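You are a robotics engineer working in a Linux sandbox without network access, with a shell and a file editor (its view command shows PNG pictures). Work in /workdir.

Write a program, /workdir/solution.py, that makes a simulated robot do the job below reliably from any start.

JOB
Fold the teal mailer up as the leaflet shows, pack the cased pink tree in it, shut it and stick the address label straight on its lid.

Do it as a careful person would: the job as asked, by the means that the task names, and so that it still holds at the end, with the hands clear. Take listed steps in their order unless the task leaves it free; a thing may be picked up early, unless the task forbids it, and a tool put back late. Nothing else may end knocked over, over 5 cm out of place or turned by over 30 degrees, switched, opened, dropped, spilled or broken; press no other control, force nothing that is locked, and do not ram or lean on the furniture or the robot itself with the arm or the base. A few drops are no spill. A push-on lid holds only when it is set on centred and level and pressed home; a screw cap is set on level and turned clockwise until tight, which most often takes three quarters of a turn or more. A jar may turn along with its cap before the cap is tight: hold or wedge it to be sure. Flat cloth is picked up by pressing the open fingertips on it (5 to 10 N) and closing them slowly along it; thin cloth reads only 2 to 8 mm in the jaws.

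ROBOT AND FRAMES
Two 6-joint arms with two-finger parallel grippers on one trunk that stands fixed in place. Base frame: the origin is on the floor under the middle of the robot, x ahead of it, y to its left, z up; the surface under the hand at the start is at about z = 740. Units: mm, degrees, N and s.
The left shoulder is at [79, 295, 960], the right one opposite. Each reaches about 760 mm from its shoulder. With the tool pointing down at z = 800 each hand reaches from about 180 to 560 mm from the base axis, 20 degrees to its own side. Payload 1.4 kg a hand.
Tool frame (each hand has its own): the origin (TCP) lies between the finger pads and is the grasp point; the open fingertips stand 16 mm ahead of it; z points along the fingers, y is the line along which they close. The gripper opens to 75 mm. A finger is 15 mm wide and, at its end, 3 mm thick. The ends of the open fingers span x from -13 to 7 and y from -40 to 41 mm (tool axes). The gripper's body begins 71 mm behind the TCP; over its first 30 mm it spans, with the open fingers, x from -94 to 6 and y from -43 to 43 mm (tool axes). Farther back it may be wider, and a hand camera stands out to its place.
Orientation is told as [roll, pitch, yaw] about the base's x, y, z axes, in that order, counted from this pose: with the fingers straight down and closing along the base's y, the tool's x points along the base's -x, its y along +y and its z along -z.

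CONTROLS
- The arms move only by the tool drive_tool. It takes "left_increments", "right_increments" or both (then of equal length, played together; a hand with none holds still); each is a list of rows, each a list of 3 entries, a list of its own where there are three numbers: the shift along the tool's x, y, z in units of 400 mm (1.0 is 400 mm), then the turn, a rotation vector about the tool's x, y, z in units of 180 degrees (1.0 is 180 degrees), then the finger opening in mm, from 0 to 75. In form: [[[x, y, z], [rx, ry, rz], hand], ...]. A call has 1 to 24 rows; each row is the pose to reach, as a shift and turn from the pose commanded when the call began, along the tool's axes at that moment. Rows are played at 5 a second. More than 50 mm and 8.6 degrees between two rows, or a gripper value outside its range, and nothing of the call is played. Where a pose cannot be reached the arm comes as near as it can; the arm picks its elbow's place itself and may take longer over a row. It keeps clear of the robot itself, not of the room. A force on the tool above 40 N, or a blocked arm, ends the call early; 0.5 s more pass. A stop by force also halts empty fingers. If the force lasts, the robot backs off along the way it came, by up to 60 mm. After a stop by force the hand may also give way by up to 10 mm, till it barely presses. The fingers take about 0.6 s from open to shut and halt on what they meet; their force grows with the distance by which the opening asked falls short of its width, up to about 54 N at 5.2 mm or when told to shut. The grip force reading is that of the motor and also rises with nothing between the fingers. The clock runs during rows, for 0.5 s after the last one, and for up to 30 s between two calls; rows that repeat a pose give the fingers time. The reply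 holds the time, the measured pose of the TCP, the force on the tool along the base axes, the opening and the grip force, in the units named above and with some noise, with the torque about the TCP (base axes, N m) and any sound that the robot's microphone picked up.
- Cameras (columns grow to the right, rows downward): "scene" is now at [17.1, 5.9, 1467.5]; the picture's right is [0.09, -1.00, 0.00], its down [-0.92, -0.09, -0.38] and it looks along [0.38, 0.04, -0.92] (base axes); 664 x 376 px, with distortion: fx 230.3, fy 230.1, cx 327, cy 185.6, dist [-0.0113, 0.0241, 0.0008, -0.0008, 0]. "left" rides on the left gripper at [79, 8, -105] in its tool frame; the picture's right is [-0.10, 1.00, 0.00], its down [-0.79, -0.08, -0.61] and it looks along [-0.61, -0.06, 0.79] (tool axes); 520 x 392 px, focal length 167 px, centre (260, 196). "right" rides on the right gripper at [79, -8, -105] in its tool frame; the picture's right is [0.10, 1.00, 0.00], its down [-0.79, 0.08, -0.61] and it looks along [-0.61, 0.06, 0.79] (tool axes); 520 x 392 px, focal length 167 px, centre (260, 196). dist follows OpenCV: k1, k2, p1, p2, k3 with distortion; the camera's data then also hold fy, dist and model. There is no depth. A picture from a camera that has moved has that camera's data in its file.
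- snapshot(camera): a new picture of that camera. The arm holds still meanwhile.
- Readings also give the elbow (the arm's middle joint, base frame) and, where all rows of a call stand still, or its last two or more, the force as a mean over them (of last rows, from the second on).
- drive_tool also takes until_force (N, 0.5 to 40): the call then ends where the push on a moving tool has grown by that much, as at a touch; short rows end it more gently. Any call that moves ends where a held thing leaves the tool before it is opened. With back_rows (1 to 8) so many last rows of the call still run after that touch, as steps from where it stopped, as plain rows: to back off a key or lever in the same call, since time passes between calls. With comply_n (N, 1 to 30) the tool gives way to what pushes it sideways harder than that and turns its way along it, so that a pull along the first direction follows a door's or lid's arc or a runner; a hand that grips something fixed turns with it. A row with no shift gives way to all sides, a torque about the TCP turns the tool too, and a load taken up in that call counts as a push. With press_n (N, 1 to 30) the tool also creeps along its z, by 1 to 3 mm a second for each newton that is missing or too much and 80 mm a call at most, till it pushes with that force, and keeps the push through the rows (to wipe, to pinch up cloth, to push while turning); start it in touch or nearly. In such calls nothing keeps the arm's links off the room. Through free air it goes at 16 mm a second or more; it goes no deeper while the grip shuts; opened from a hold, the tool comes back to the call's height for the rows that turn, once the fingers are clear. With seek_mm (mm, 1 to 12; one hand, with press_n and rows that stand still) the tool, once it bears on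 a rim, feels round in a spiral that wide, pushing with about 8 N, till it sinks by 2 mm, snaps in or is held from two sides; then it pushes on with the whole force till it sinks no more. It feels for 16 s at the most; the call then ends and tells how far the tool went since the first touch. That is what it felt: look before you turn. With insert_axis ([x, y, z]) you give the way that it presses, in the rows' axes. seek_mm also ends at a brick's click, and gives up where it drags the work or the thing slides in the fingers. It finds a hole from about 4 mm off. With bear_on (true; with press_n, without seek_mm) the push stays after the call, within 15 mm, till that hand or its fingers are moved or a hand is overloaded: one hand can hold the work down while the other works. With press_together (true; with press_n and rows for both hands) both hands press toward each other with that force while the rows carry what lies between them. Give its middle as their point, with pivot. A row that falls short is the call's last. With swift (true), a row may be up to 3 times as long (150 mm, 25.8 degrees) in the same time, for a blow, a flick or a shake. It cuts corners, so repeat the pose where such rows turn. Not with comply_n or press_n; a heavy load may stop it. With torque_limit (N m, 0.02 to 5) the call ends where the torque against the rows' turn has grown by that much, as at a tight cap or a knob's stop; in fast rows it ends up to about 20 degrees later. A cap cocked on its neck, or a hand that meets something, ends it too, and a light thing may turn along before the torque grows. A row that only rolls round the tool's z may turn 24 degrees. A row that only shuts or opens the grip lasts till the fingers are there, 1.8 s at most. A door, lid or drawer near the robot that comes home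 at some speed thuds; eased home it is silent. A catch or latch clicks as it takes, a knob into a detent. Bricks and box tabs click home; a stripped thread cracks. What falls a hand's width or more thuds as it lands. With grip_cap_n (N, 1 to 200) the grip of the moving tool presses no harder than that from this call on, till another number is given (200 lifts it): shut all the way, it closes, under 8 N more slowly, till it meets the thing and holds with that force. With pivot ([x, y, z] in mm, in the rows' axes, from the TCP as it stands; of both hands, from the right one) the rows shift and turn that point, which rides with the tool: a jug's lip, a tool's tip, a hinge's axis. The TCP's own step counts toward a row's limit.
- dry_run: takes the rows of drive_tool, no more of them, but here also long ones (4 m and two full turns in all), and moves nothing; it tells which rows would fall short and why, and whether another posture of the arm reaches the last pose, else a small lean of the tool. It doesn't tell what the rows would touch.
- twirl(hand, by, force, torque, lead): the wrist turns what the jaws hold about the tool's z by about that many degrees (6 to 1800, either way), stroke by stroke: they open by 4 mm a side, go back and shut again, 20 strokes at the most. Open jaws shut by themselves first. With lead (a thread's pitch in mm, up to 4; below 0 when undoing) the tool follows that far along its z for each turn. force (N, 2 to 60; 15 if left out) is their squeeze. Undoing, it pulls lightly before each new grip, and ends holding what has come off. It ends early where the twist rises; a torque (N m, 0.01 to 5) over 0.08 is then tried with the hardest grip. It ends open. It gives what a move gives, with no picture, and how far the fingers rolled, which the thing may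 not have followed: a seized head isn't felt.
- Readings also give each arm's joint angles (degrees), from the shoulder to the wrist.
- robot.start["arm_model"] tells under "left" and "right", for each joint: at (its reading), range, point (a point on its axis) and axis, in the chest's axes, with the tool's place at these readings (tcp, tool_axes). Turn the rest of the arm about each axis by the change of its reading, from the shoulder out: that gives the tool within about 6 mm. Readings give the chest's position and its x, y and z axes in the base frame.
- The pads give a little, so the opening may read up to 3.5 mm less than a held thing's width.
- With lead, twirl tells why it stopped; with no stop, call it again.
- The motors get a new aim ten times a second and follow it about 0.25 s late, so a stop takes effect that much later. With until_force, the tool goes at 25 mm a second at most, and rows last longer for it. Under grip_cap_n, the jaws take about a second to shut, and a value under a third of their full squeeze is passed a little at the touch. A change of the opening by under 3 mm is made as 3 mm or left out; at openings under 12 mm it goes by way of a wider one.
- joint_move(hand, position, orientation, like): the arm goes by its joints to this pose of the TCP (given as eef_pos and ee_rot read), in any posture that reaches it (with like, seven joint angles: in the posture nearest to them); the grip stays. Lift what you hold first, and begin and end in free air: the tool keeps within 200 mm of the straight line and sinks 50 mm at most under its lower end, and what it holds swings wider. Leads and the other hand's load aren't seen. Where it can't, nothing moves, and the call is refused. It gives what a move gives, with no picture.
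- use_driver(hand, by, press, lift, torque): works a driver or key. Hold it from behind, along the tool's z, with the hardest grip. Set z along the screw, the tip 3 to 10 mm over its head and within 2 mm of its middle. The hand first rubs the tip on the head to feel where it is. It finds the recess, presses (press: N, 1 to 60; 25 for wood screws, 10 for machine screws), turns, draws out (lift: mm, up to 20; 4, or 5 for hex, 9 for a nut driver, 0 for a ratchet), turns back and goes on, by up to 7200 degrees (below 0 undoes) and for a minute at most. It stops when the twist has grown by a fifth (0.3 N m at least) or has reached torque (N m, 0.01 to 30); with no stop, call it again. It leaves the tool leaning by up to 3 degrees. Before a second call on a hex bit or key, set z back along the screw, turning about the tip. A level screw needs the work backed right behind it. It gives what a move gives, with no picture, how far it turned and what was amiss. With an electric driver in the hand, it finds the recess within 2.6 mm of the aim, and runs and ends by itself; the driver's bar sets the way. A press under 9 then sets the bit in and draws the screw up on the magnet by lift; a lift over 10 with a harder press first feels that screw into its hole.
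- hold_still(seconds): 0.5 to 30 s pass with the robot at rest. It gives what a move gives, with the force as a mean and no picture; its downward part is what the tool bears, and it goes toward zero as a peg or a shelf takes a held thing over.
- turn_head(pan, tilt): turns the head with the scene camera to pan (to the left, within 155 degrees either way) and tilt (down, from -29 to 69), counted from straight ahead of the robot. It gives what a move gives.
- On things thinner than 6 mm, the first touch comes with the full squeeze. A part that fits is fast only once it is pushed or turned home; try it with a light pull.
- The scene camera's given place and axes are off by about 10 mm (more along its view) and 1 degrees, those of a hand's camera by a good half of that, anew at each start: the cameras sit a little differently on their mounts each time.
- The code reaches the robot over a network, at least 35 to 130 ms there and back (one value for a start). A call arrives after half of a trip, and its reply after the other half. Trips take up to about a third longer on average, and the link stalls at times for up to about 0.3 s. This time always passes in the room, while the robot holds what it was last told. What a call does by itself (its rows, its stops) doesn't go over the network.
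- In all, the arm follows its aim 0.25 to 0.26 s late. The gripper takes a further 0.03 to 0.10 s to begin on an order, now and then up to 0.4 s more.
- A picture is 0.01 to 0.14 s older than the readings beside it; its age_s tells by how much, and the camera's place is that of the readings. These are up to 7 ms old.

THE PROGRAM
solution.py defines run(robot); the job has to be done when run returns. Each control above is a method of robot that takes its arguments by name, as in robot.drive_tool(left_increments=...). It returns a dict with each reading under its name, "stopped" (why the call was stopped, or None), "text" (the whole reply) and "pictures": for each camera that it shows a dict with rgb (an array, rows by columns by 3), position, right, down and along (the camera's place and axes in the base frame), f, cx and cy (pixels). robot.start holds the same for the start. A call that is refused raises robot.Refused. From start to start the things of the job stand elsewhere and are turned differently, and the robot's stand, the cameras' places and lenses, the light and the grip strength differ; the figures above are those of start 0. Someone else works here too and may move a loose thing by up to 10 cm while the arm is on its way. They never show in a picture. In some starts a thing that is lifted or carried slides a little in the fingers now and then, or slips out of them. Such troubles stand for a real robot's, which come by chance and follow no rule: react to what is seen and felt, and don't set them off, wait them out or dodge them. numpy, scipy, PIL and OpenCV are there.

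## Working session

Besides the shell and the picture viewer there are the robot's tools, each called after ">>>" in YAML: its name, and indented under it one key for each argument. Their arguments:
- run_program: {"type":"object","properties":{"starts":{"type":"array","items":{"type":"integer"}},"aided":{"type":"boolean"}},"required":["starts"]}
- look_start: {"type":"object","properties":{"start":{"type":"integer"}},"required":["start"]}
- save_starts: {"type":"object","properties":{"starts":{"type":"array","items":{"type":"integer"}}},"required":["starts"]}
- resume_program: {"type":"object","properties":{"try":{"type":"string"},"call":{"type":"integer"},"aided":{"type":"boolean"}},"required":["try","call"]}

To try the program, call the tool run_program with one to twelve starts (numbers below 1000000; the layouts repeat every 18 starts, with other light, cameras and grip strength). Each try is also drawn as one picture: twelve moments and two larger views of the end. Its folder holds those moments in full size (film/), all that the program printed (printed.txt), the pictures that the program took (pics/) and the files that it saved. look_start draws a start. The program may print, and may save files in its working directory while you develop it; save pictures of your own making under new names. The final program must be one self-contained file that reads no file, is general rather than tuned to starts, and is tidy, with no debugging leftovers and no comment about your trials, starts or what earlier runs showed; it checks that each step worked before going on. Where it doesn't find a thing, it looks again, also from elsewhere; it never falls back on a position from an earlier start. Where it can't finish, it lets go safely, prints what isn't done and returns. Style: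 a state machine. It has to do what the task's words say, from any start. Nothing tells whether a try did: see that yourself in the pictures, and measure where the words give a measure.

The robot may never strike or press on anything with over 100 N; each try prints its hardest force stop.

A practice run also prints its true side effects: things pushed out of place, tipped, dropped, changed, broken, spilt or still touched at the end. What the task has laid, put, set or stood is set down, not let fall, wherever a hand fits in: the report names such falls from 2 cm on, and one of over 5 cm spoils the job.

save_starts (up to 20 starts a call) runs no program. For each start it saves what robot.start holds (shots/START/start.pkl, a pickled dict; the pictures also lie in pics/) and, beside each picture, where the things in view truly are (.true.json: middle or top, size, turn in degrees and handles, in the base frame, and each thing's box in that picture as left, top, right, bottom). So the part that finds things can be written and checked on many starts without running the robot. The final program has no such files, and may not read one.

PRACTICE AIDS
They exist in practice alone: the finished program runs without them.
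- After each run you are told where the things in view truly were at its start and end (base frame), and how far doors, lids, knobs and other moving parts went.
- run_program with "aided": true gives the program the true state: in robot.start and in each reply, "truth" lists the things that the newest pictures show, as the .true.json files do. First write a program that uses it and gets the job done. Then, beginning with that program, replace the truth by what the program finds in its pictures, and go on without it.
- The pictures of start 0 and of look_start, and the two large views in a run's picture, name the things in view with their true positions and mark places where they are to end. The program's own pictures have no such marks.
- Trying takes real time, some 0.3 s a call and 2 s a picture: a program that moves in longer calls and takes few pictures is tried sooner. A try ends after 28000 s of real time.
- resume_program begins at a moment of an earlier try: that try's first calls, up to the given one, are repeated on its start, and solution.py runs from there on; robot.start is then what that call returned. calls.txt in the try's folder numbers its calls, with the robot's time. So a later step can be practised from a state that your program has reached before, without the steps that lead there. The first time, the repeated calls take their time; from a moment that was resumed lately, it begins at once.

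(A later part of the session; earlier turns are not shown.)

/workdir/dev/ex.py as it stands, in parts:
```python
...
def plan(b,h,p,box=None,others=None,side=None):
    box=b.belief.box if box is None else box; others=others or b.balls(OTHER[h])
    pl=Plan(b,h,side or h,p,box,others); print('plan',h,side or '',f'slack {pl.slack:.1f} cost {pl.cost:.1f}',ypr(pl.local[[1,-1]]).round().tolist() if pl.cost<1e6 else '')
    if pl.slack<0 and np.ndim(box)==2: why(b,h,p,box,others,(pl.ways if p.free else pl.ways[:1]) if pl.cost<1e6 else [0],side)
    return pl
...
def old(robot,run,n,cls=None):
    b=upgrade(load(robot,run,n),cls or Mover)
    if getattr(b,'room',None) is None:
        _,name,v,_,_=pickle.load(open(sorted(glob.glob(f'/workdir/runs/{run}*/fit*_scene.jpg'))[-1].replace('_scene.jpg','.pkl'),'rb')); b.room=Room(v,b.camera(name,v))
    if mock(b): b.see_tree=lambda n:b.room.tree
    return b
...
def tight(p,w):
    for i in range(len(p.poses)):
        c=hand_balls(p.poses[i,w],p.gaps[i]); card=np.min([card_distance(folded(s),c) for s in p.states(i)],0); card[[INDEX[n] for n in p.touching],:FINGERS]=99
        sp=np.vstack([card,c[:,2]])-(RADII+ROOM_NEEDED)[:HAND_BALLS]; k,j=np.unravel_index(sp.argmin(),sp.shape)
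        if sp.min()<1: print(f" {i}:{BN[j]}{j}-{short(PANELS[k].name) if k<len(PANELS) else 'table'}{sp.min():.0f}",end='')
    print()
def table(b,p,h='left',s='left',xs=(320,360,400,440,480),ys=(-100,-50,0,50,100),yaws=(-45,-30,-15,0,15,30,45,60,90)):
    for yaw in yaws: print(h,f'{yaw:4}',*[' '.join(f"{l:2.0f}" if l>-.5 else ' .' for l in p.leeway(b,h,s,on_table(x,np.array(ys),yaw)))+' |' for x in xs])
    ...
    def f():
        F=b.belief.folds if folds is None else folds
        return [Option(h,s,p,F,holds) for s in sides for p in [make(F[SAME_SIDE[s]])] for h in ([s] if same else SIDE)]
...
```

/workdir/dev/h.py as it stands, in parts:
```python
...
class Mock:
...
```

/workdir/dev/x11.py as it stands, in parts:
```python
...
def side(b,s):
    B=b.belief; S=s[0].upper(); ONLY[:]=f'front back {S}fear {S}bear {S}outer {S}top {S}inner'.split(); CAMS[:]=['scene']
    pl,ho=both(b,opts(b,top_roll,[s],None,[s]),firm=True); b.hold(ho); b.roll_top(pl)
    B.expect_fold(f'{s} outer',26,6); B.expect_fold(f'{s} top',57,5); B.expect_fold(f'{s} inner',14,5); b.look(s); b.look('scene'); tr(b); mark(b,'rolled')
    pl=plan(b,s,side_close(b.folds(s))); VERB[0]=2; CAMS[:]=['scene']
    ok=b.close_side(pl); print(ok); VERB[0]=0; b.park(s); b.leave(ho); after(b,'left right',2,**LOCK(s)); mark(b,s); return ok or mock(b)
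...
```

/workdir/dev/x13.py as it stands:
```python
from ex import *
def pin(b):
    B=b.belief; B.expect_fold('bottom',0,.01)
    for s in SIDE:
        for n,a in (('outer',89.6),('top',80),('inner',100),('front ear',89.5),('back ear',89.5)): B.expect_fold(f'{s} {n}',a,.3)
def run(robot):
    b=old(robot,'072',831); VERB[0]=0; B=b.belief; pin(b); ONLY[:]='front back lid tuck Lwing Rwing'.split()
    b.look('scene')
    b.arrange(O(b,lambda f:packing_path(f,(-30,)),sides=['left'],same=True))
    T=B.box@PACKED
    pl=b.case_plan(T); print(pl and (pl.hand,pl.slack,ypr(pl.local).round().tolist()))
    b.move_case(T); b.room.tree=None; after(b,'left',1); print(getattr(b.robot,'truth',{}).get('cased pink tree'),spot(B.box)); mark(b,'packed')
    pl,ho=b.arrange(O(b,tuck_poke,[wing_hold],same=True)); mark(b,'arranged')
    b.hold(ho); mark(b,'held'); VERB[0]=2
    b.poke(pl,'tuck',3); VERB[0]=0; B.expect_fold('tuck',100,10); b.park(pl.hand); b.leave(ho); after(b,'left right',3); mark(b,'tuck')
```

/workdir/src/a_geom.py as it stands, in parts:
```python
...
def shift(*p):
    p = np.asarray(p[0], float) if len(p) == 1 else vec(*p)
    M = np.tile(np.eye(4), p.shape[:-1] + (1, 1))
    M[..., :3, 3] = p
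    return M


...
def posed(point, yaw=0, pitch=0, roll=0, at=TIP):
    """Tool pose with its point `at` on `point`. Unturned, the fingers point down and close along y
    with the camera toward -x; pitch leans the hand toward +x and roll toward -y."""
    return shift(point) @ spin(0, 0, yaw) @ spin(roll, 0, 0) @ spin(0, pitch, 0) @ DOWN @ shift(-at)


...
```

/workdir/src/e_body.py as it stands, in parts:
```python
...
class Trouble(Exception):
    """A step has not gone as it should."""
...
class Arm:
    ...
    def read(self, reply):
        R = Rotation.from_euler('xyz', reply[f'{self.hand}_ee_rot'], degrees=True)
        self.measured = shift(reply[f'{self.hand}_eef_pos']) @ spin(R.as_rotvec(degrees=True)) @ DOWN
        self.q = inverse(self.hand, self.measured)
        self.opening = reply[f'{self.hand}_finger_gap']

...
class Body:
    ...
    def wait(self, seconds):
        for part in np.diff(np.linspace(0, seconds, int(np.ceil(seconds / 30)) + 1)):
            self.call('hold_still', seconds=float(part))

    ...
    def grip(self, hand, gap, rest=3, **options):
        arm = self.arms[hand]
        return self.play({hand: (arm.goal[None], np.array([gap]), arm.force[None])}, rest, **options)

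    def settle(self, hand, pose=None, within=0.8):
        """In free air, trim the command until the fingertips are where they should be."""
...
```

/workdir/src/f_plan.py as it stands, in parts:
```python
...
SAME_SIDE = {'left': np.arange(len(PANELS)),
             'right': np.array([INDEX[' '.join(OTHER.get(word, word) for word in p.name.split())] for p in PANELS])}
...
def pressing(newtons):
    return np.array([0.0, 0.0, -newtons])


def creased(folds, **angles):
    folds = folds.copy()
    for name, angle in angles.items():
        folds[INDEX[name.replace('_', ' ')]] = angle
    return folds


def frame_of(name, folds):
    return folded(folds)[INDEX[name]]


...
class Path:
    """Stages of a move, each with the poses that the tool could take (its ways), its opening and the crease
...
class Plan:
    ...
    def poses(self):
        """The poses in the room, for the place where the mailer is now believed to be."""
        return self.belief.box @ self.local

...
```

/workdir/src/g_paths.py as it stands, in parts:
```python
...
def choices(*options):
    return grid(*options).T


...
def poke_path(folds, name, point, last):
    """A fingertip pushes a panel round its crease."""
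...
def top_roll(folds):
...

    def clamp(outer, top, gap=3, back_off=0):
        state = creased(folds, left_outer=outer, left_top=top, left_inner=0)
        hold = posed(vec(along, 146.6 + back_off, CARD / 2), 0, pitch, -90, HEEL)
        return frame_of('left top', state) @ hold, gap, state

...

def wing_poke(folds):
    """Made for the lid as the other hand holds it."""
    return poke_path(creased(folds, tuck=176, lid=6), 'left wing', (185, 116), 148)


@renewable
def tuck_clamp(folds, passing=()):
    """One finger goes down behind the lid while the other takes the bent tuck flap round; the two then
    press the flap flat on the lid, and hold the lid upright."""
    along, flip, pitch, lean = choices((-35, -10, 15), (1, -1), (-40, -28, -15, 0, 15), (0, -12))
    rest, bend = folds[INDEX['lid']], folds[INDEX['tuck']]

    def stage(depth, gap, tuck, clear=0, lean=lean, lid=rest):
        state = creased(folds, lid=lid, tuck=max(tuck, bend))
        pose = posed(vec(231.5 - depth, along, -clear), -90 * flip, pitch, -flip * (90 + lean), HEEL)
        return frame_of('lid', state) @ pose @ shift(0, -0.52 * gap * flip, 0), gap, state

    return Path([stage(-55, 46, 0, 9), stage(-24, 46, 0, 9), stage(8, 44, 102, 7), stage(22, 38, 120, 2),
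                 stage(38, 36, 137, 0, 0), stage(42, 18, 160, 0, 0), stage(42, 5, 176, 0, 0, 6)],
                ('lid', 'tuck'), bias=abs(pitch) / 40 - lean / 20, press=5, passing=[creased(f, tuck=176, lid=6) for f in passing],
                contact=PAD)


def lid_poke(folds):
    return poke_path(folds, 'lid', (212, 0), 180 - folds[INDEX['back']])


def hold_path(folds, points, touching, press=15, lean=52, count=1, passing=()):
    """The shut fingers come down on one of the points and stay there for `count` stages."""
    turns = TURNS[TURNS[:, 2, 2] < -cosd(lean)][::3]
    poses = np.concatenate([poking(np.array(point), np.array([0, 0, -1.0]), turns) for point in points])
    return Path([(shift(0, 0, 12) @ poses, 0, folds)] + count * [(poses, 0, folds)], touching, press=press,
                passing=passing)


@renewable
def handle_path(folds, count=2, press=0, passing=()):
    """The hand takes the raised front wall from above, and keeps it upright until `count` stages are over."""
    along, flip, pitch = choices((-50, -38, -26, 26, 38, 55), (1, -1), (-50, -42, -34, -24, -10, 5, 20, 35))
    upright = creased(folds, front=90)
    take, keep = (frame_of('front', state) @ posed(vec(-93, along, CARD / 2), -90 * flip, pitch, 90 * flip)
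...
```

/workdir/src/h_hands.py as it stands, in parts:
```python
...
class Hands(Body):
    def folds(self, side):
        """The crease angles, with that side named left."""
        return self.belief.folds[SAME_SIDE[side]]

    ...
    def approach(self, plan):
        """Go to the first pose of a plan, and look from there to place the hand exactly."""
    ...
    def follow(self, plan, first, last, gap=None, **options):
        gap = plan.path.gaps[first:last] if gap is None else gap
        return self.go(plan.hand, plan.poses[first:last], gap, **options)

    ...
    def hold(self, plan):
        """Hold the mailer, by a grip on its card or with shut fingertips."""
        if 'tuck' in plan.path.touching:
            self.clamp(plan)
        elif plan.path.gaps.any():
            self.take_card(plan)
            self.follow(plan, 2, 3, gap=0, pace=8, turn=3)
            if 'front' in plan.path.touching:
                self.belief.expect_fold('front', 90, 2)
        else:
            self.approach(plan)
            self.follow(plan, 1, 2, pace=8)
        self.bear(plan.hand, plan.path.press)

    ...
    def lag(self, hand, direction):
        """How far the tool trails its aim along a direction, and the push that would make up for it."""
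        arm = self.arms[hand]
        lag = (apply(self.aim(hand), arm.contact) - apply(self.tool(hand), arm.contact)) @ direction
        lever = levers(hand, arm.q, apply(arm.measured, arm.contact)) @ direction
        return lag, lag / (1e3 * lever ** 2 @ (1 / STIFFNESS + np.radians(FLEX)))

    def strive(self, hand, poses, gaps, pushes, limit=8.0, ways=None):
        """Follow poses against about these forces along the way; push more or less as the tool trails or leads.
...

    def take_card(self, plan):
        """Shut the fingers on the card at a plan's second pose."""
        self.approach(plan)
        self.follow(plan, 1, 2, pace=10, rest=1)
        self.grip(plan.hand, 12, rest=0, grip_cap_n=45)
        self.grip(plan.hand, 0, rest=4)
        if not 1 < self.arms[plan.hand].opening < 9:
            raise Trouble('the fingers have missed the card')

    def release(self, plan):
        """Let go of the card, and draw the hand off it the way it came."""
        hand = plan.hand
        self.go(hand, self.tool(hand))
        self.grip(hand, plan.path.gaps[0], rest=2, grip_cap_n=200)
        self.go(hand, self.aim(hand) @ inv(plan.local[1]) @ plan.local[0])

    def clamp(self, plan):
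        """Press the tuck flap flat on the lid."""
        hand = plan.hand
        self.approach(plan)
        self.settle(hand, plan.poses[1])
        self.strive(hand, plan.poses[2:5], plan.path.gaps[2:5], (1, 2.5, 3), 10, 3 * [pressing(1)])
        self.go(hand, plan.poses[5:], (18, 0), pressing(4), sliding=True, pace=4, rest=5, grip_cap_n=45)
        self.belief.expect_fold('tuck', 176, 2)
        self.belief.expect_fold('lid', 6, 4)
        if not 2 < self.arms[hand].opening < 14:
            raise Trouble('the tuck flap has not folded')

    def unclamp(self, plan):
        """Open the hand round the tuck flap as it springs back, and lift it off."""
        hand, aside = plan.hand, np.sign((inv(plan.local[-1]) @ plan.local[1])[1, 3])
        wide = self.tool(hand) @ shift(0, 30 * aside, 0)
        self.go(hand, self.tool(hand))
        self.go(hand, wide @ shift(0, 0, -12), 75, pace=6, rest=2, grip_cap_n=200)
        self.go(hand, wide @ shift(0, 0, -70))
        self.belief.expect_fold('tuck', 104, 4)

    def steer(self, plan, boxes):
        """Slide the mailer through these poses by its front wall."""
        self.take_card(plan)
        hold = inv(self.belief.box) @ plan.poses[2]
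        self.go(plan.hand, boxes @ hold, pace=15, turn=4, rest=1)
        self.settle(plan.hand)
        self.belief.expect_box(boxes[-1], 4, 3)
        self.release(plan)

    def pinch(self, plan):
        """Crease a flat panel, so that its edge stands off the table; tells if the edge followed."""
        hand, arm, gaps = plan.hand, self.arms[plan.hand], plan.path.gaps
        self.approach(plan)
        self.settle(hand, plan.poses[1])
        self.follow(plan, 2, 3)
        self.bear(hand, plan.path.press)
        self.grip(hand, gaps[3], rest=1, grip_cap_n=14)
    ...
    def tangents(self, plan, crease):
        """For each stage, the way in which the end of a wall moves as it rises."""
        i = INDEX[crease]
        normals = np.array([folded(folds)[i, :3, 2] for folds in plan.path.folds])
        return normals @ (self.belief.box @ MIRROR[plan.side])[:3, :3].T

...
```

View /workdir/runs/076_start8/film.png

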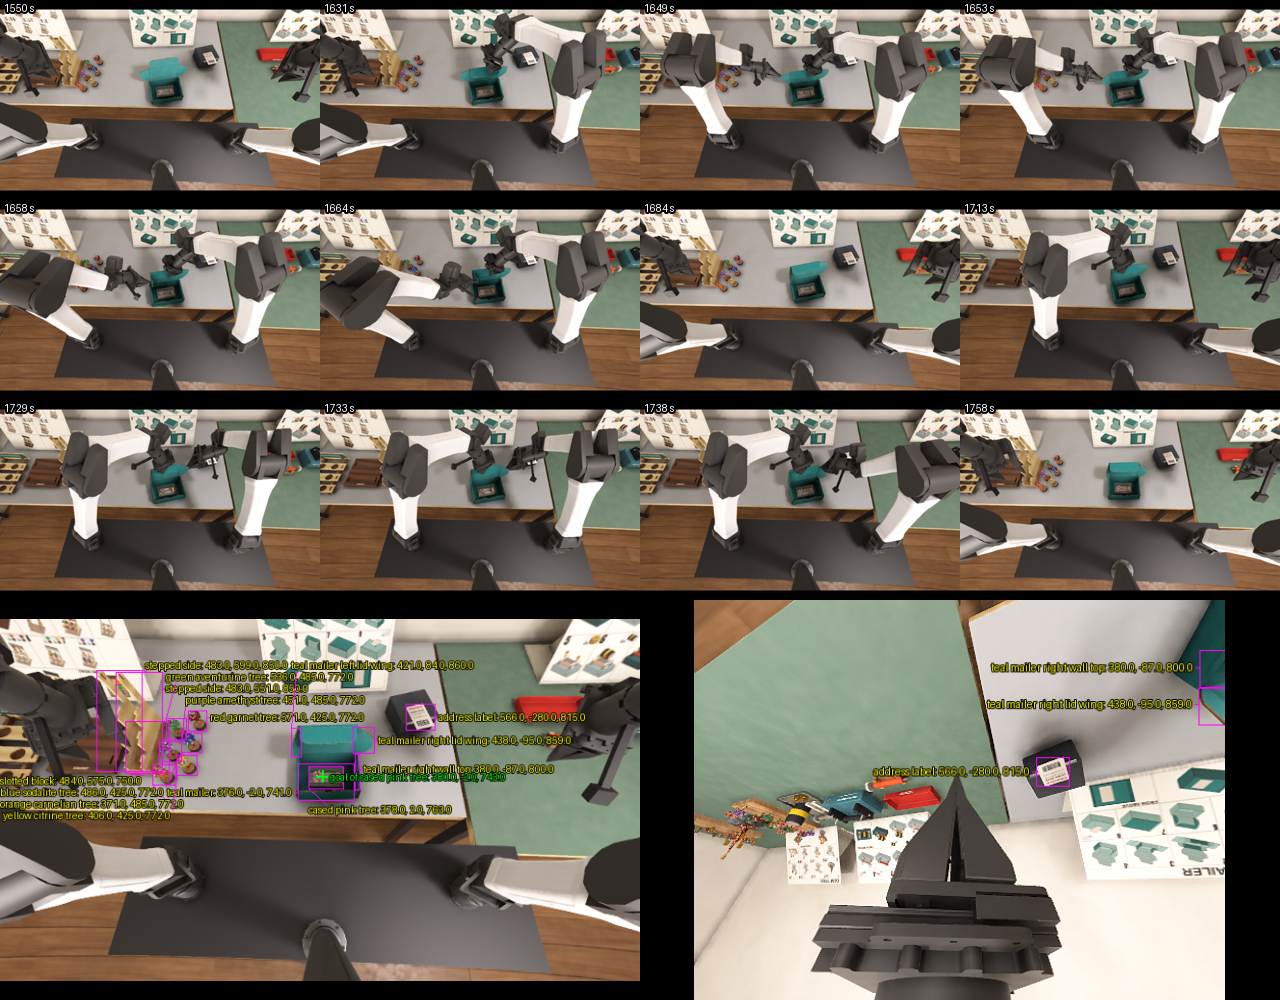

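```bash
cd /workdir; python3 - <<'E'
s=open('src/g_paths.py').read()
a=s.index("def wing_poke"); b=s.index("def hold_path")
s=s[:a]+'''def wing_poke(folds):
    return poke_path(folds, 'left wing', (183, 116), 148)


ALONG, FLIP, PITCH = choices((-35, -10, 15), (1, -1), (-40, -28, -15, -3, 12))


def astride(folds, depth, gap, clear=0, lean=0, **angles):
    """A stage with one fingertip behind the lid, `depth` from its end, and the other on the tuck flap's side."""
    state = creased(folds, **angles)
    pose = posed(vec(231.5 - depth, ALONG, -clear), -90 * FLIP, PITCH, -FLIP * (90 + lean), HEEL)
    return frame_of('lid', state) @ pose @ shift(0, -0.52 * gap * FLIP, 0), gap, state


def clamp_stages(folds):
    """One finger goes down behind the lid while the other takes the bent tuck flap round;
    the two then press the flap flat on the lid."""
    return [astride(folds, depth, gap, clear, tuck=max(tuck, folds[INDEX['tuck']])) for depth, gap, clear, tuck in (
        (-55, 46, 9, 0), (-24, 46, 9, 0), (8, 44, 7, 102), (22, 38, 2, 120), (38, 36, 0, 137), (42, 18, 0, 160),
        (42, 7, 0, 172))]


@renewable
def tuck_clamp(folds):
    return Path(clamp_stages(folds) + [astride(folds, 36, 40, 2, tuck=130), astride(folds, 22, 70, 8, tuck=101),
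                                       astride(folds, -30, 70, 8, tuck=101)],
                ('lid', 'tuck'), bias=abs(PITCH) / 40, contact=PAD)


@renewable
def corner_hold(folds, passing=()):
    """The hand takes the lid and its tuck flap, which stands square to it, like one thick board."""
    return Path([astride(folds, -16, 75, 13, -5), astride(folds, 24, 75, 13, -5), astride(folds, 24, 50, 0, -5)],
                ('lid', 'tuck'), bias=abs(PITCH) / 40, press=5, passing=passing, contact=PAD)


@renewable
def lid_close(folds):
    """Clamped with its tuck flap, the lid is leaned until the wings are in. The fingers let the flap out just
    so far that it passes behind the front wall; then the one on the lid presses it home."""
    return Path(clamp_stages(folds) + [astride(folds, depth, gap, clear, lean, lid=lid, tuck=tuck)
                                       for depth, gap, clear, lean, lid, tuck in (
        (42, 7, 0, 0, 26, 172), (42, 7, 0, 0, 50, 172), (36, 21, 0, 16, 50, 147), (29, 31, 0, 38, 54, 116),
        (29, 31, 0, 40, 65, 116), (29, 31, 0, 42, 74, 116), (28, 50, 0, 65, 75, 100), (26, 60, 0, 78, 83, 95),
        (24, 60, 0, 80, 91, 90), (24, 60, 45, 80, 91, 90))],
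                ('lid', 'tuck'), bias=abs(PITCH) / 40 + abs(ALONG) / 30, contact=vec(5, 25 * FLIP, 16), snug=2)


'''+s[b:]
open('src/g_paths.py','w').write(s)
s=open('src/h_hands.py').read()
s=s.replace('''        if 'tuck' in plan.path.touching:
            self.clamp(plan)
        elif plan.path.gaps.any():
''','''        if plan.path.gaps.any():
''').replace('''        if 'tuck' in plan.path.touching:
            self.unclamp(plan)
        elif plan.path.gaps.any():
''','''        if plan.path.gaps.any():
''')
a=s.index("    def take_card("); b=s.index("    def release(")
s=s[:a]+'''    def take_card(self, plan):
        """Shut the fingers on the card at a plan's second pose; gently, if they meet it edgewise."""
        width = plan.path.gaps[2]
        self.approach(plan)
        self.follow(plan, 1, 2, pace=10, rest=1)
        self.grip(plan.hand, width + 9, rest=0, grip_cap_n=45 if width < 9 else 14)
        self.grip(plan.hand, 0, rest=4)
        if not max(width - 7, 1) < self.arms[plan.hand].opening < width + 6:
            raise Trouble('the fingers have missed the card')

'''+s[b:]
a=s.index("    def clamp("); b=s.index("    def steer(")
s=s[:a]+s[b:]+'''
    def clamp(self, plan):
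        """Press the tuck flap flat on the lid."""
        hand = plan.hand
        self.approach(plan)
        self.settle(hand, plan.poses[1])
        self.strive(hand, plan.poses[2:5], plan.path.gaps[2:5], (1, 2.5, 3), 10, 3 * [pressing(1)])
        self.go(hand, plan.poses[5:7], (18, 0), pressing(4), sliding=True, pace=4, rest=5, grip_cap_n=54)
        if not 2 < self.arms[hand].opening < 14:
            raise Trouble('the tuck flap has not folded')

    def flatten_tuck(self, plan):
        self.clamp(plan)
        self.wait(10)
        self.follow(plan, 7, 9, sliding=True, pace=5, rest=1, grip_cap_n=200)
        self.follow(plan, 9, None)

    def close_lid(self, plan):
        """Tells if the lid has clicked home."""
        hand, clicks = plan.hand, self.clicks
        self.clamp(plan)
        ways = self.tangents(plan, 'lid')
        self.follow(plan, 7, 9, gap=0, force=pressing(2), pace=10, turn=3, rest=1)
        self.lag(hand, ways[8])
        self.wait(5)
        for i in range(9, 16):
            self.follow(plan, i, i + 1, force=1.3 * ways[i], sliding=True, pace=5, turn=4, rest=2, grip_cap_n=200)
            self.lag(hand, ways[i])
        for newtons in (5, 10, 16, 22):
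            self.follow(plan, 15, 16, force=pressing(newtons), rest=2)
            self.lag(hand, ways[15])
            if self.clicks > clicks:
                break
        self.follow(plan, 15, 16, rest=1)
        self.follow(plan, 16, None, pace=8)
        return self.clicks > clicks
'''
open('src/h_hands.py','w').write(s)
E
cat > dev/t33.py <<'E'
from x13 import *
b=old(Mock(),'075',946); B=b.belief; F=creased(B.folds,lid=0,tuck=74,left_wing=0,right_wing=0); Y=(-30,-15,0,15,30)
p=tuck_clamp(F); print(p.slack[0].reshape(6,5).round()); table(b,p,yaws=Y)
F=creased(F,tuck=101); pk=wing_poke(F); print(pk.slack.max(1)); table(b,pk,'right','right',yaws=Y)
p=corner_hold(F,[f[SAME_SIDE['right']] for f in pk.folds[1::2]]); print('hold',p.slack[0].reshape(6,5).round()); table(b,p,yaws=Y)
F=creased(F,left_wing=86,right_wing=86); p=lid_close(F); print('close',p.slack[0].reshape(6,5).round()); tight(p,13); tight(p,17); table(b,p,yaws=Y)
E
cd dev; python3 t33.py
```

```text
[[-8.  4.  7.  2. -5.]
 [ 3.  7. 17. 25.  7.]
 [ 0. 15. 21. 11.  3.]
 [ 7. 14. 22. 12.  1.]
 [ 9. 16. 26. 11. -0.]
 [-1. 10. 17. 10. -1.]]
left  -30  .  .  0  0  2 |  .  .  .  .  . |  .  .  .  .  . |  .  .  .  .  . |  .  .  .  .  . |
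left  -15  8 15 18 15 11 |  .  5  9  8  5 |  .  .  .  .  . |  .  .  .  .  . |  .  .  .  .  . |
left    0 18 23 27 28 24 | 11 17 21 22 20 |  .  8 13 16 14 |  .  .  1  6  5 |  .  .  .  .  . |
left   15 25 29 33 35 35 | 19 24 28 30 31 | 12 18 22 24 25 |  1 10 14 17 18 |  .  .  3  7  9 |
left   30 29 34 37 39 38 | 25 29 33 35 36 | 19 24 28 30 31 | 12 18 22 25 26 |  1 10 15 18 19 |
[18.1  4.1  4.1  4.1  4.1  4.1  4.1  4.1  4.1  4.1]
right  -30 24 23 22 20 24 | 28 27 27 27 27 | 29 33 35 36 34 | 21 26 34 38 38 | 21 22 30 34 32 |
right  -15 23 23 23 23 23 | 32 30 29 27 27 | 23 27 32 34 32 | 21 24 28 27 25 | 17 19 20 19 17 |
right    0 28 31 23 25 27 | 25 27 28 27 25 | 18 20 20 19 17 |  7  9 10  8  5 |  .  .  .  .  . |
right   15 13 19 21 19 16 |  4 10 11  9  4 |  .  .  .  .  . |  .  .  .  .  . |  .  .  .  .  . |
right   30  .  .  .  .  . |  .  .  .  .  . |  .  .  .  .  . |  .  .  .  .  . |  .  .  .  .  . |
hold [[13. 14. 10.  6. -1.]
 [ 7. 12. 18. 19. 13.]
 [21. 26. 24. 15.  5.]
 [13. 25. 30. 24. 13.]
 [14. 21. 30. 26. 13.]
 [16. 26. 21. 13.  6.]]
left  -30 12 18 23 22 19 |  . 10 16 15 15 |  .  .  6  7 10 |  .  .  .  .  3 |  .  .  .  .  . |
left  -15 21 26 30 32 31 | 14 20 24 26 26 |  3 11 16 19 20 |  .  .  6 10 13 |  .  .  .  .  . |
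left    0 27 32 35 38 38 | 22 27 30 33 34 | 15 20 24 27 28 |  5 13 17 20 21 |  .  .  7 11 13 |
left   15 31 36 40 42 43 | 27 32 35 38 39 | 22 27 30 33 34 | 15 20 24 27 28 |  5 12 17 20 22 |
left   30 33 36 39 41 43 | 30 35 39 41 43 | 26 31 34 37 39 | 20 25 29 32 34 | 13 19 23 26 28 |
close [[ 4.  6. 12.  3. -5.]
 [ 3. 13. 17. 17.  7.]
 [15. 17. 20. 15.  1.]
 [14. 20. 20. 20. -2.]
 [12. 20. 20. 20. -0.]
 [15. 12. 20. 14.  1.]]


left  -30  .  .  3  3  2 |  .  .  .  .  . |  .  .  .  .  . |  .  .  .  .  . |  .  .  .  .  . |
left  -15  8 15 14 12  8 |  .  5  9 10  8 |  .  .  . -0  . |  .  .  .  .  . |  .  .  .  .  . |
left    0 12 12 12 12 12 | 11 17 20 20 12 |  .  8 13 16 16 |  .  .  1  6  6 |  .  .  .  .  . |
left   15 15 15 15 15 15 | 19 24 25 26 20 | 12 18 22 22 22 |  1 10 14 17 18 |  .  .  3  7  9 |
left   30  7 10 13 13 13 | 19 22 26 26 25 | 19 24 28 28 27 | 12 18 22 25 25 |  1 10 15 18 19 |
```

```bash
cd /workdir; wc -l src/*.py dev/*.py | tail -70; cat dev/m.sh; cat dev/ex.py; cat dev/x15.py; cat dev/x13.py
```

```text
   101 src/b_mailer.py
   254 src/c_sight.py
   103 src/d_belief.py
   168 src/dd_room.py
   334 src/e_body.py
   176 src/f_plan.py
   286 src/g_paths.py
   300 src/h_hands.py
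    67 src/i_case.py
   175 src/j_mover.py
     7 dev/crop.py
   135 dev/ex.py
    36 dev/exp_calib.py
   104 dev/h.py
    59 dev/kin.py
    88 dev/lib0.py
   109 dev/model.py
    15 dev/mont.py
   118 dev/see.py
    21 dev/t1.py
    18 dev/t10.py
    17 dev/t11.py
    14 dev/t12.py
    17 dev/t13.py
    15 dev/t14.py
    25 dev/t15.py
     9 dev/t16.py
    28 dev/t17.py
    12 dev/t18.py
    27 dev/t19.py
    20 dev/t2.py
    18 dev/t20.py
    19 dev/t21.py
    17 dev/t22.py
     8 dev/t23.py
    10 dev/t24.py
     8 dev/t25.py
     8 dev/t26.py
     9 dev/t27.py
     9 dev/t28.py
    10 dev/t29.py
     9 dev/t3.py
    12 dev/t30.py
     7 dev/t31.py
     9 dev/t32.py
     6 dev/t33.py
    30 dev/t4.py
    11 dev/t5.py
    22 dev/t6.py
    42 dev/t7.py
    20 dev/t8.py
    34 dev/t9.py
    16 dev/top.py
    34 dev/vis0.py
    22 dev/x1.py
     6 dev/x10.py
    18 dev/x11.py
     5 dev/x12.py
    15 dev/x13.py
     6 dev/x14.py
     7 dev/x15.py
    26 dev/x2.py
    17 dev/x3.py
    11 dev/x4.py
    12 dev/x5.py
    34 dev/x6.py
    16 dev/x7.py
    12 dev/x8.py
    21 dev/x9.py
  3658 total
#!/bin/bash
# run a module on the mock robot and make it the program
mkdir -p /tmp/mock; cd /tmp/mock; python3 -c "
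import sys; sys.path.insert(0,'/workdir/dev')
import h,$1
h.sol('$1'); $1.run(h.Mock()); print('mock ok')" 2>&1 | ${2:-grep -v -E "tip|est"} | tail -${3:-15}
from h import *
from g_paths import *
BN=['fing']*FINGERS+['body']*16+['motor']+['wrist']*3+['brack']*4+['cam']+['upper']*5+['fore']*5+['link']*3
def why(b,hand,p,box,others,ways=None,side=None):
    side=side or hand; passing=[f[SAME_SIDE[side]] for f in p.passing]
    q=b.belief.joints(hand,box@MIRROR[side]@p.poses@MIRROR[side])
    for w in ([None] if p.free else range(q.shape[1]) if ways is None else ways):
        out=[]
        for i in range(len(q)):
            qq=q[i,ways[i] if p.free else w]; m=np.minimum(qq-Q_MIN,Q_MAX-qq); m[2]=min(m[2],(qq[2]-FOREARM_RISE-12)/2)
            c,r=b.belief.balls(hand,qq,p.gaps[i]); card=card_distance(box@folded(p.folds[i][SAME_SIDE[side]]),c); card[SAME_SIDE[side][[INDEX[n] for n in p.touching]],:FINGERS]=99
            for st in passing: card=np.minimum(card,card_distance(box@folded(st),c))
            sp=np.stack([card.min(0),*b.distances(c,others)])-r-ROOM_NEEDED; k,j=np.unravel_index(sp.argmin(),sp.shape)
            if m.min()<4: out.append(f'{i}:J{m.argmin()+1}={qq[m.argmin()]:.0f}')
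            elif sp.min()<0: out.append(f"{i}:{BN[j]}-{[short(PANELS[card[:,j].argmin()].name),'room','plate','other'][k]}{sp.min():.0f}")
        print('  way',w,*out)
def ypr(M):
    R=(M@DOWN)[...,:3,:3]; return Rotation.from_matrix(R).as_euler('ZXY',degrees=True)[...,[0,2,1]]
def wrench(b,h,point):
    "force and moment that the tool exerts at a point, from the joints' deflection"
    a=b.arms[h]; L=levers(h,a.q,apply(forward(h,a.q),point)); L2=[levers(h,a.q,apply(forward(h,a.q),point)+1000*e)-L for e in np.eye(3)]
    ax=np.stack([L2[1][:,2],L2[2][:,0],L2[0][:,1]],1)
    return np.linalg.solve(np.c_[L,ax],a.load)
def st(b,h,tag='',at=None):
    at=b.arms[h].contact if at is None else at; I=inv(b.belief.box); M=I@b.tool(h); A=I@b.aim(h); w=wrench(b,h,at); R=I[:3,:3]
    print(b.robot.n,tag,h[0],apply(M,at),'err',apply(M,at)-apply(A,at),rotvec(M@inv(A)),'F',R@w[:3],'M',(R@w[3:]*100).round(),'gap',b.arms[h].opening,b.robot.last[h+'_grasp_force'])
def plan(b,h,p,box=None,others=None,side=None):
    box=b.belief.box if box is None else box; others=others or b.balls(OTHER[h])
    pl=Plan(b,h,side or h,p,box,others); print('plan',h,side or '',f'slack {pl.slack:.1f} cost {pl.cost:.1f}',ypr(pl.local[[1,-1]]).round().tolist() if pl.cost<1e6 else '')
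    if pl.slack<0 and np.ndim(box)==2: why(b,h,p,box,others,(pl.ways if p.free else pl.ways[:1]) if pl.cost<1e6 else [0],side)
    return pl
from j_mover import *
def drag(b,W):
    S=spot(b.belief.box); t=np.linspace(0,1,2+int(norm((np.array(W)-S)*(1,1,2.2))/35))[:,None]; B=on_table(*(S+t*(np.array(W)-S)).T); BB=np.r_[B[:1],B]
    P=[]; o=NOBODY
    for h in SIDE:
        P.append(plan(b,h,hold_path(b.folds(h),[(0,115,CARD)],('left outer','left top'),7,35,len(B)),BB,o)); o=P[0].balls()
    b.drag(P,B[1:]); snap(b,'dragged')
    for h in SIDE: b.park(h)
    b.look('scene'); tr(b)
def holder(b,h,p,pts=((-20,115,CARD),(20,115,CARD),(0,135,CARD)),touch=('left outer','left top')):
    o=OTHER[h]; pl=plan(b,h,p,others=NOBODY)
    balls=tuple(np.concatenate(x) for x in zip(*pl.balls()[::2]))
    return pl,plan(b,o,hold_path(b.folds(o),pts,touch,passing=[f[SAME_SIDE['right']] for f in p.folds[1::2]]),others=balls)
_lag=Hands.lag
def lag(s,h,d):
    r=_lag(s,h,d)
    if VERB[0]>1 and not getattr(s.robot.r,'mock',0) is True: [s.snapshot(c) for c in CAMS]; s.robot.fresh=list(s.robot.truth) if len(CAMS)>1 else s.robot.fresh; tr(s,f'lag {r[0]:.1f} push {norm(s.arms[h].force):.1f} gap {s.arms[h].opening} tip {apply(inv(s.belief.box)@s.tool(h),TIP)}')
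    return r
Hands.lag=lag
def after(b,h,slide=3,**folds):
    for n,(a,s) in folds.items(): b.belief.expect_fold(n.replace('_',' '),a,s)
    b.belief.expect_box(None,slide,slide*.6)
    for k in h.split(): b.park(k)
    b.look('scene'); tr(b)
_play=Body.play
WATCH=[]
def play(s,tracks,*a,**k):
    r=_play(s,tracks,*a,**k)
    if WATCH and not getattr(s.robot.r,'mock',0) is True:
        for h in tracks: st(s,h)
        for c in WATCH:
            if c in ('scene',*SIDE): s.snapshot(c); tr(s) if c==WATCH[-1] and VERB[0]>1 else 0
    return r
Body.play=play

_pi=Path.__init__
def pi(s,stages,touching=(),*a,**k): _pi(s,stages,touching,*a,**k); s.touching=touching
Path.__init__=pi
Arm.held=np.zeros((0,4))
def old(robot,run,n,cls=None):
    b=upgrade(load(robot,run,n),cls or Mover)
    if getattr(b,'room',None) is None:
        _,name,v,_,_=pickle.load(open(sorted(glob.glob(f'/workdir/runs/{run}*/fit*_scene.jpg'))[-1].replace('_scene.jpg','.pkl'),'rb')); b.room=Room(v,b.camera(name,v))
    if mock(b): b.see_tree=lambda n:b.room.tree
    return b
def mock(b): return getattr(b.robot.r,'mock',0) is True
def steer(b,W,hands=SIDE):
    S=spot(b.belief.box); t=np.linspace(0,1,2+int(norm((np.array(W)-S)*(1,1,2.2))/35))[:,None]; B=on_table(*(S+t*(np.array(W)-S)).T)
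    pl=min((plan(b,h,handle_path(b.folds(h),len(B)),np.r_[B[:1],B]) for h in hands),key=lambda p:p.cost)
    b.steer(pl,B[1:]); after(b,pl.hand,1)
def where(b,steps,top=6,folds=None):
    "steps: list of (name, [(hand,side,path)...]); progressive filter"
    t=time.time(); free,cost,before=b.routes(); k=np.flatnonzero((free>8)&(cost<5e3)&(abs(SPOTS[:,2])<=50)); L=np.full(len(k),99.)
    for name,opts in steps:
        l=np.max([p.leeway(b,h,s,BOXES[k]) for h,s,p in opts],0); print(name,(l>0).sum(),'of',len(k),f'{time.time()-t:.0f}s',SPOTS[k[l>0]].min(0,initial=999),SPOTS[k[l>0]].max(0,initial=-999))
        if not (l>0).any(): break
        k,L=k[l>0],np.minimum(L,l)[l>0]
    o=np.argsort(cost[k]/40-np.minimum(L,10))[:top]; print(np.c_[SPOTS[k[o]],L[o],cost[k[o]]].round().tolist())
    return k[o],before
def opts(b,f,sides=SIDE,folds=None,hands=SIDE):
    F=b.belief.folds if folds is None else folds; out=[]
    for s in sides:
        p=f(F[SAME_SIDE[s]]); out+=[(h,s,p) for h in hands]
    return out
def best(b,O):
    P=[Plan(b,h,s,p,b.belief.box,NOBODY) for h,s,p in O]; pl=min(P,key=lambda p:p.cost+1e3*(p.slack<0)); print('BEST',pl.hand,pl.side,[round(p.slack) for p in P],f'{pl.cost:.1f}',ypr(pl.local[[1,-1]]).round().tolist()); return pl
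def holder2(b,pl,pts=((-20,115,CARD),(20,115,CARD),(0,135,CARD),(0,60,CARD)),touch=('left outer','left top','bottom')):
    o=OTHER[pl.hand]; p=pl.path; F=[f[SAME_SIDE[pl.side]][SAME_SIDE[o]] for f in p.folds[1::2]]
    balls=tuple(np.concatenate(x) for x in zip(*pl.balls()[::2]))
    return plan(b,o,hold_path(b.folds(o),pts,touch,passing=F),others=balls)
def holder2(b,pl):
    t=time.time(); ho=b.holder(pl); print('holder',ho.hand,f'{ho.slack:.1f} {ho.cost:.1f}',apply(ho.local[1],TIP),ypr(ho.local[1]).round(),f'{time.time()-t:.1f}s'); return ho
CAMS=['scene']
Body.clicks=0
def holder2(b,pl):
    ho=b.holder(pl,b.belief.box); print('holder',ho.hand,f'{ho.slack:.1f} {ho.cost:.1f}',apply(ho.local[1],TIP) if ho.cost<1e6 else ''); return ho
def both(b,O,box=None,firm=False):
    box=b.belief.box if box is None else box
    P=sorted((Plan(b,h,s,p,box,NOBODY) for h,s,p in O),key=lambda p:p.cost); print('slacks',[(p.hand[0],round(p.slack)) for p in P])
    for pl in P:
        if pl.slack<-2.5: continue
        ho=b.holder(pl,box,firm); print("  ho",round(ho.slack))
        if ho.slack>=-2: print(' use',pl.hand,pl.side,ypr(pl.local[[1,-1]]).round().tolist(),'hold',apply(ho.local[1],TIP),f'{ho.slack:.0f}'); return pl,ho
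def tight(p,w):
    for i in range(len(p.poses)):
        c=hand_balls(p.poses[i,w],p.gaps[i]); card=np.min([card_distance(folded(s),c) for s in p.states(i)],0); card[[INDEX[n] for n in p.touching],:FINGERS]=99
        sp=np.vstack([card,c[:,2]])-(RADII+ROOM_NEEDED)[:HAND_BALLS]; k,j=np.unravel_index(sp.argmin(),sp.shape)
        if sp.min()<1: print(f" {i}:{BN[j]}{j}-{short(PANELS[k].name) if k<len(PANELS) else 'table'}{sp.min():.0f}",end='')
    print()
def table(b,p,h='left',s='left',xs=(320,360,400,440,480),ys=(-100,-50,0,50,100),yaws=(-45,-30,-15,0,15,30,45,60,90)):
    for yaw in yaws: print(h,f'{yaw:4}',*[' '.join(f"{l:2.0f}" if l>-.5 else ' .' for l in p.leeway(b,h,s,on_table(x,np.array(ys),yaw)))+' |' for x in xs])
def O(b,make,holds=(),sides=SIDE,same=False,folds=None):
    def f():
        F=b.belief.folds if folds is None else folds
        return [Option(h,s,p,F,holds) for s in sides for p in [make(F[SAME_SIDE[s]])] for h in ([s] if same else SIDE)]
    return f
_bs=Mover.best_spot
def bs(s,*a):
    t=time.time(); g=_bs(s,*a); print('spot',SPOTS[g],f'{time.time()-t:.0f}s'); return g
Mover.best_spot=bs
_ar=Mover.arrange
def ar(s,*a):
    pl,ho=_ar(s,*a); print(' use',pl.hand,pl.side,f'{pl.slack:.0f}',ypr(pl.local[[1,-1]]).round().tolist(),*(('hold',apply(ho.local[1],TIP),ypr(ho.local[1]).round(),f'{ho.slack:.0f}') if ho else ()),'at',spot(s.belief.box)); return pl,ho
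Mover.arrange=ar
from x13 import *
def run(robot):
    b=old(robot,'075',946); VERB[0]=0; B=b.belief; ONLY[:]='lid tuck Lwing Rwing'.split(); B.expect_fold('tuck',74,5); b.look('scene')
    for s in SIDE:
        pl,ho=b.arrange(O(b,wing_poke,[tuck_clamp],same=True,sides=[s]),[O(b,wing_poke,[tuck_clamp],same=True,sides=[OTHER[s]])()]); VERB[0]=2
        b.hold(ho); snap(b,f'held {b.arms[ho.hand].opening}'); mark(b,'held')
        b.poke(pl,'left wing',3); VERB[0]=0; B.expect_fold(f'{s} wing',85,5); b.park(pl.hand); b.leave(ho); after(b,'left right',3); mark(b,s)
from ex import *
def pin(b):
    B=b.belief; B.expect_fold('bottom',0,.01)
    for s in SIDE:
        for n,a in (('outer',89.6),('top',80),('inner',100),('front ear',89.5),('back ear',89.5)): B.expect_fold(f'{s} {n}',a,.3)
def run(robot):
    b=old(robot,'072',831); VERB[0]=0; B=b.belief; pin(b); ONLY[:]='front back lid tuck Lwing Rwing'.split()
    b.look('scene')
    b.arrange(O(b,lambda f:packing_path(f,(-30,)),sides=['left'],same=True))
    T=B.box@PACKED
    pl=b.case_plan(T); print(pl and (pl.hand,pl.slack,ypr(pl.local).round().tolist()))
    b.move_case(T); b.room.tree=None; after(b,'left',1); print(getattr(b.robot,'truth',{}).get('cased pink tree'),spot(B.box)); mark(b,'packed')
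    pl,ho=b.arrange(O(b,tuck_poke,[wing_hold],same=True)); mark(b,'arranged')
    b.hold(ho); mark(b,'held'); VERB[0]=2
    b.poke(pl,'tuck',3); VERB[0]=0; B.expect_fold('tuck',100,10); b.park(pl.hand); b.leave(ho); after(b,'left right',3); mark(b,'tuck')
```

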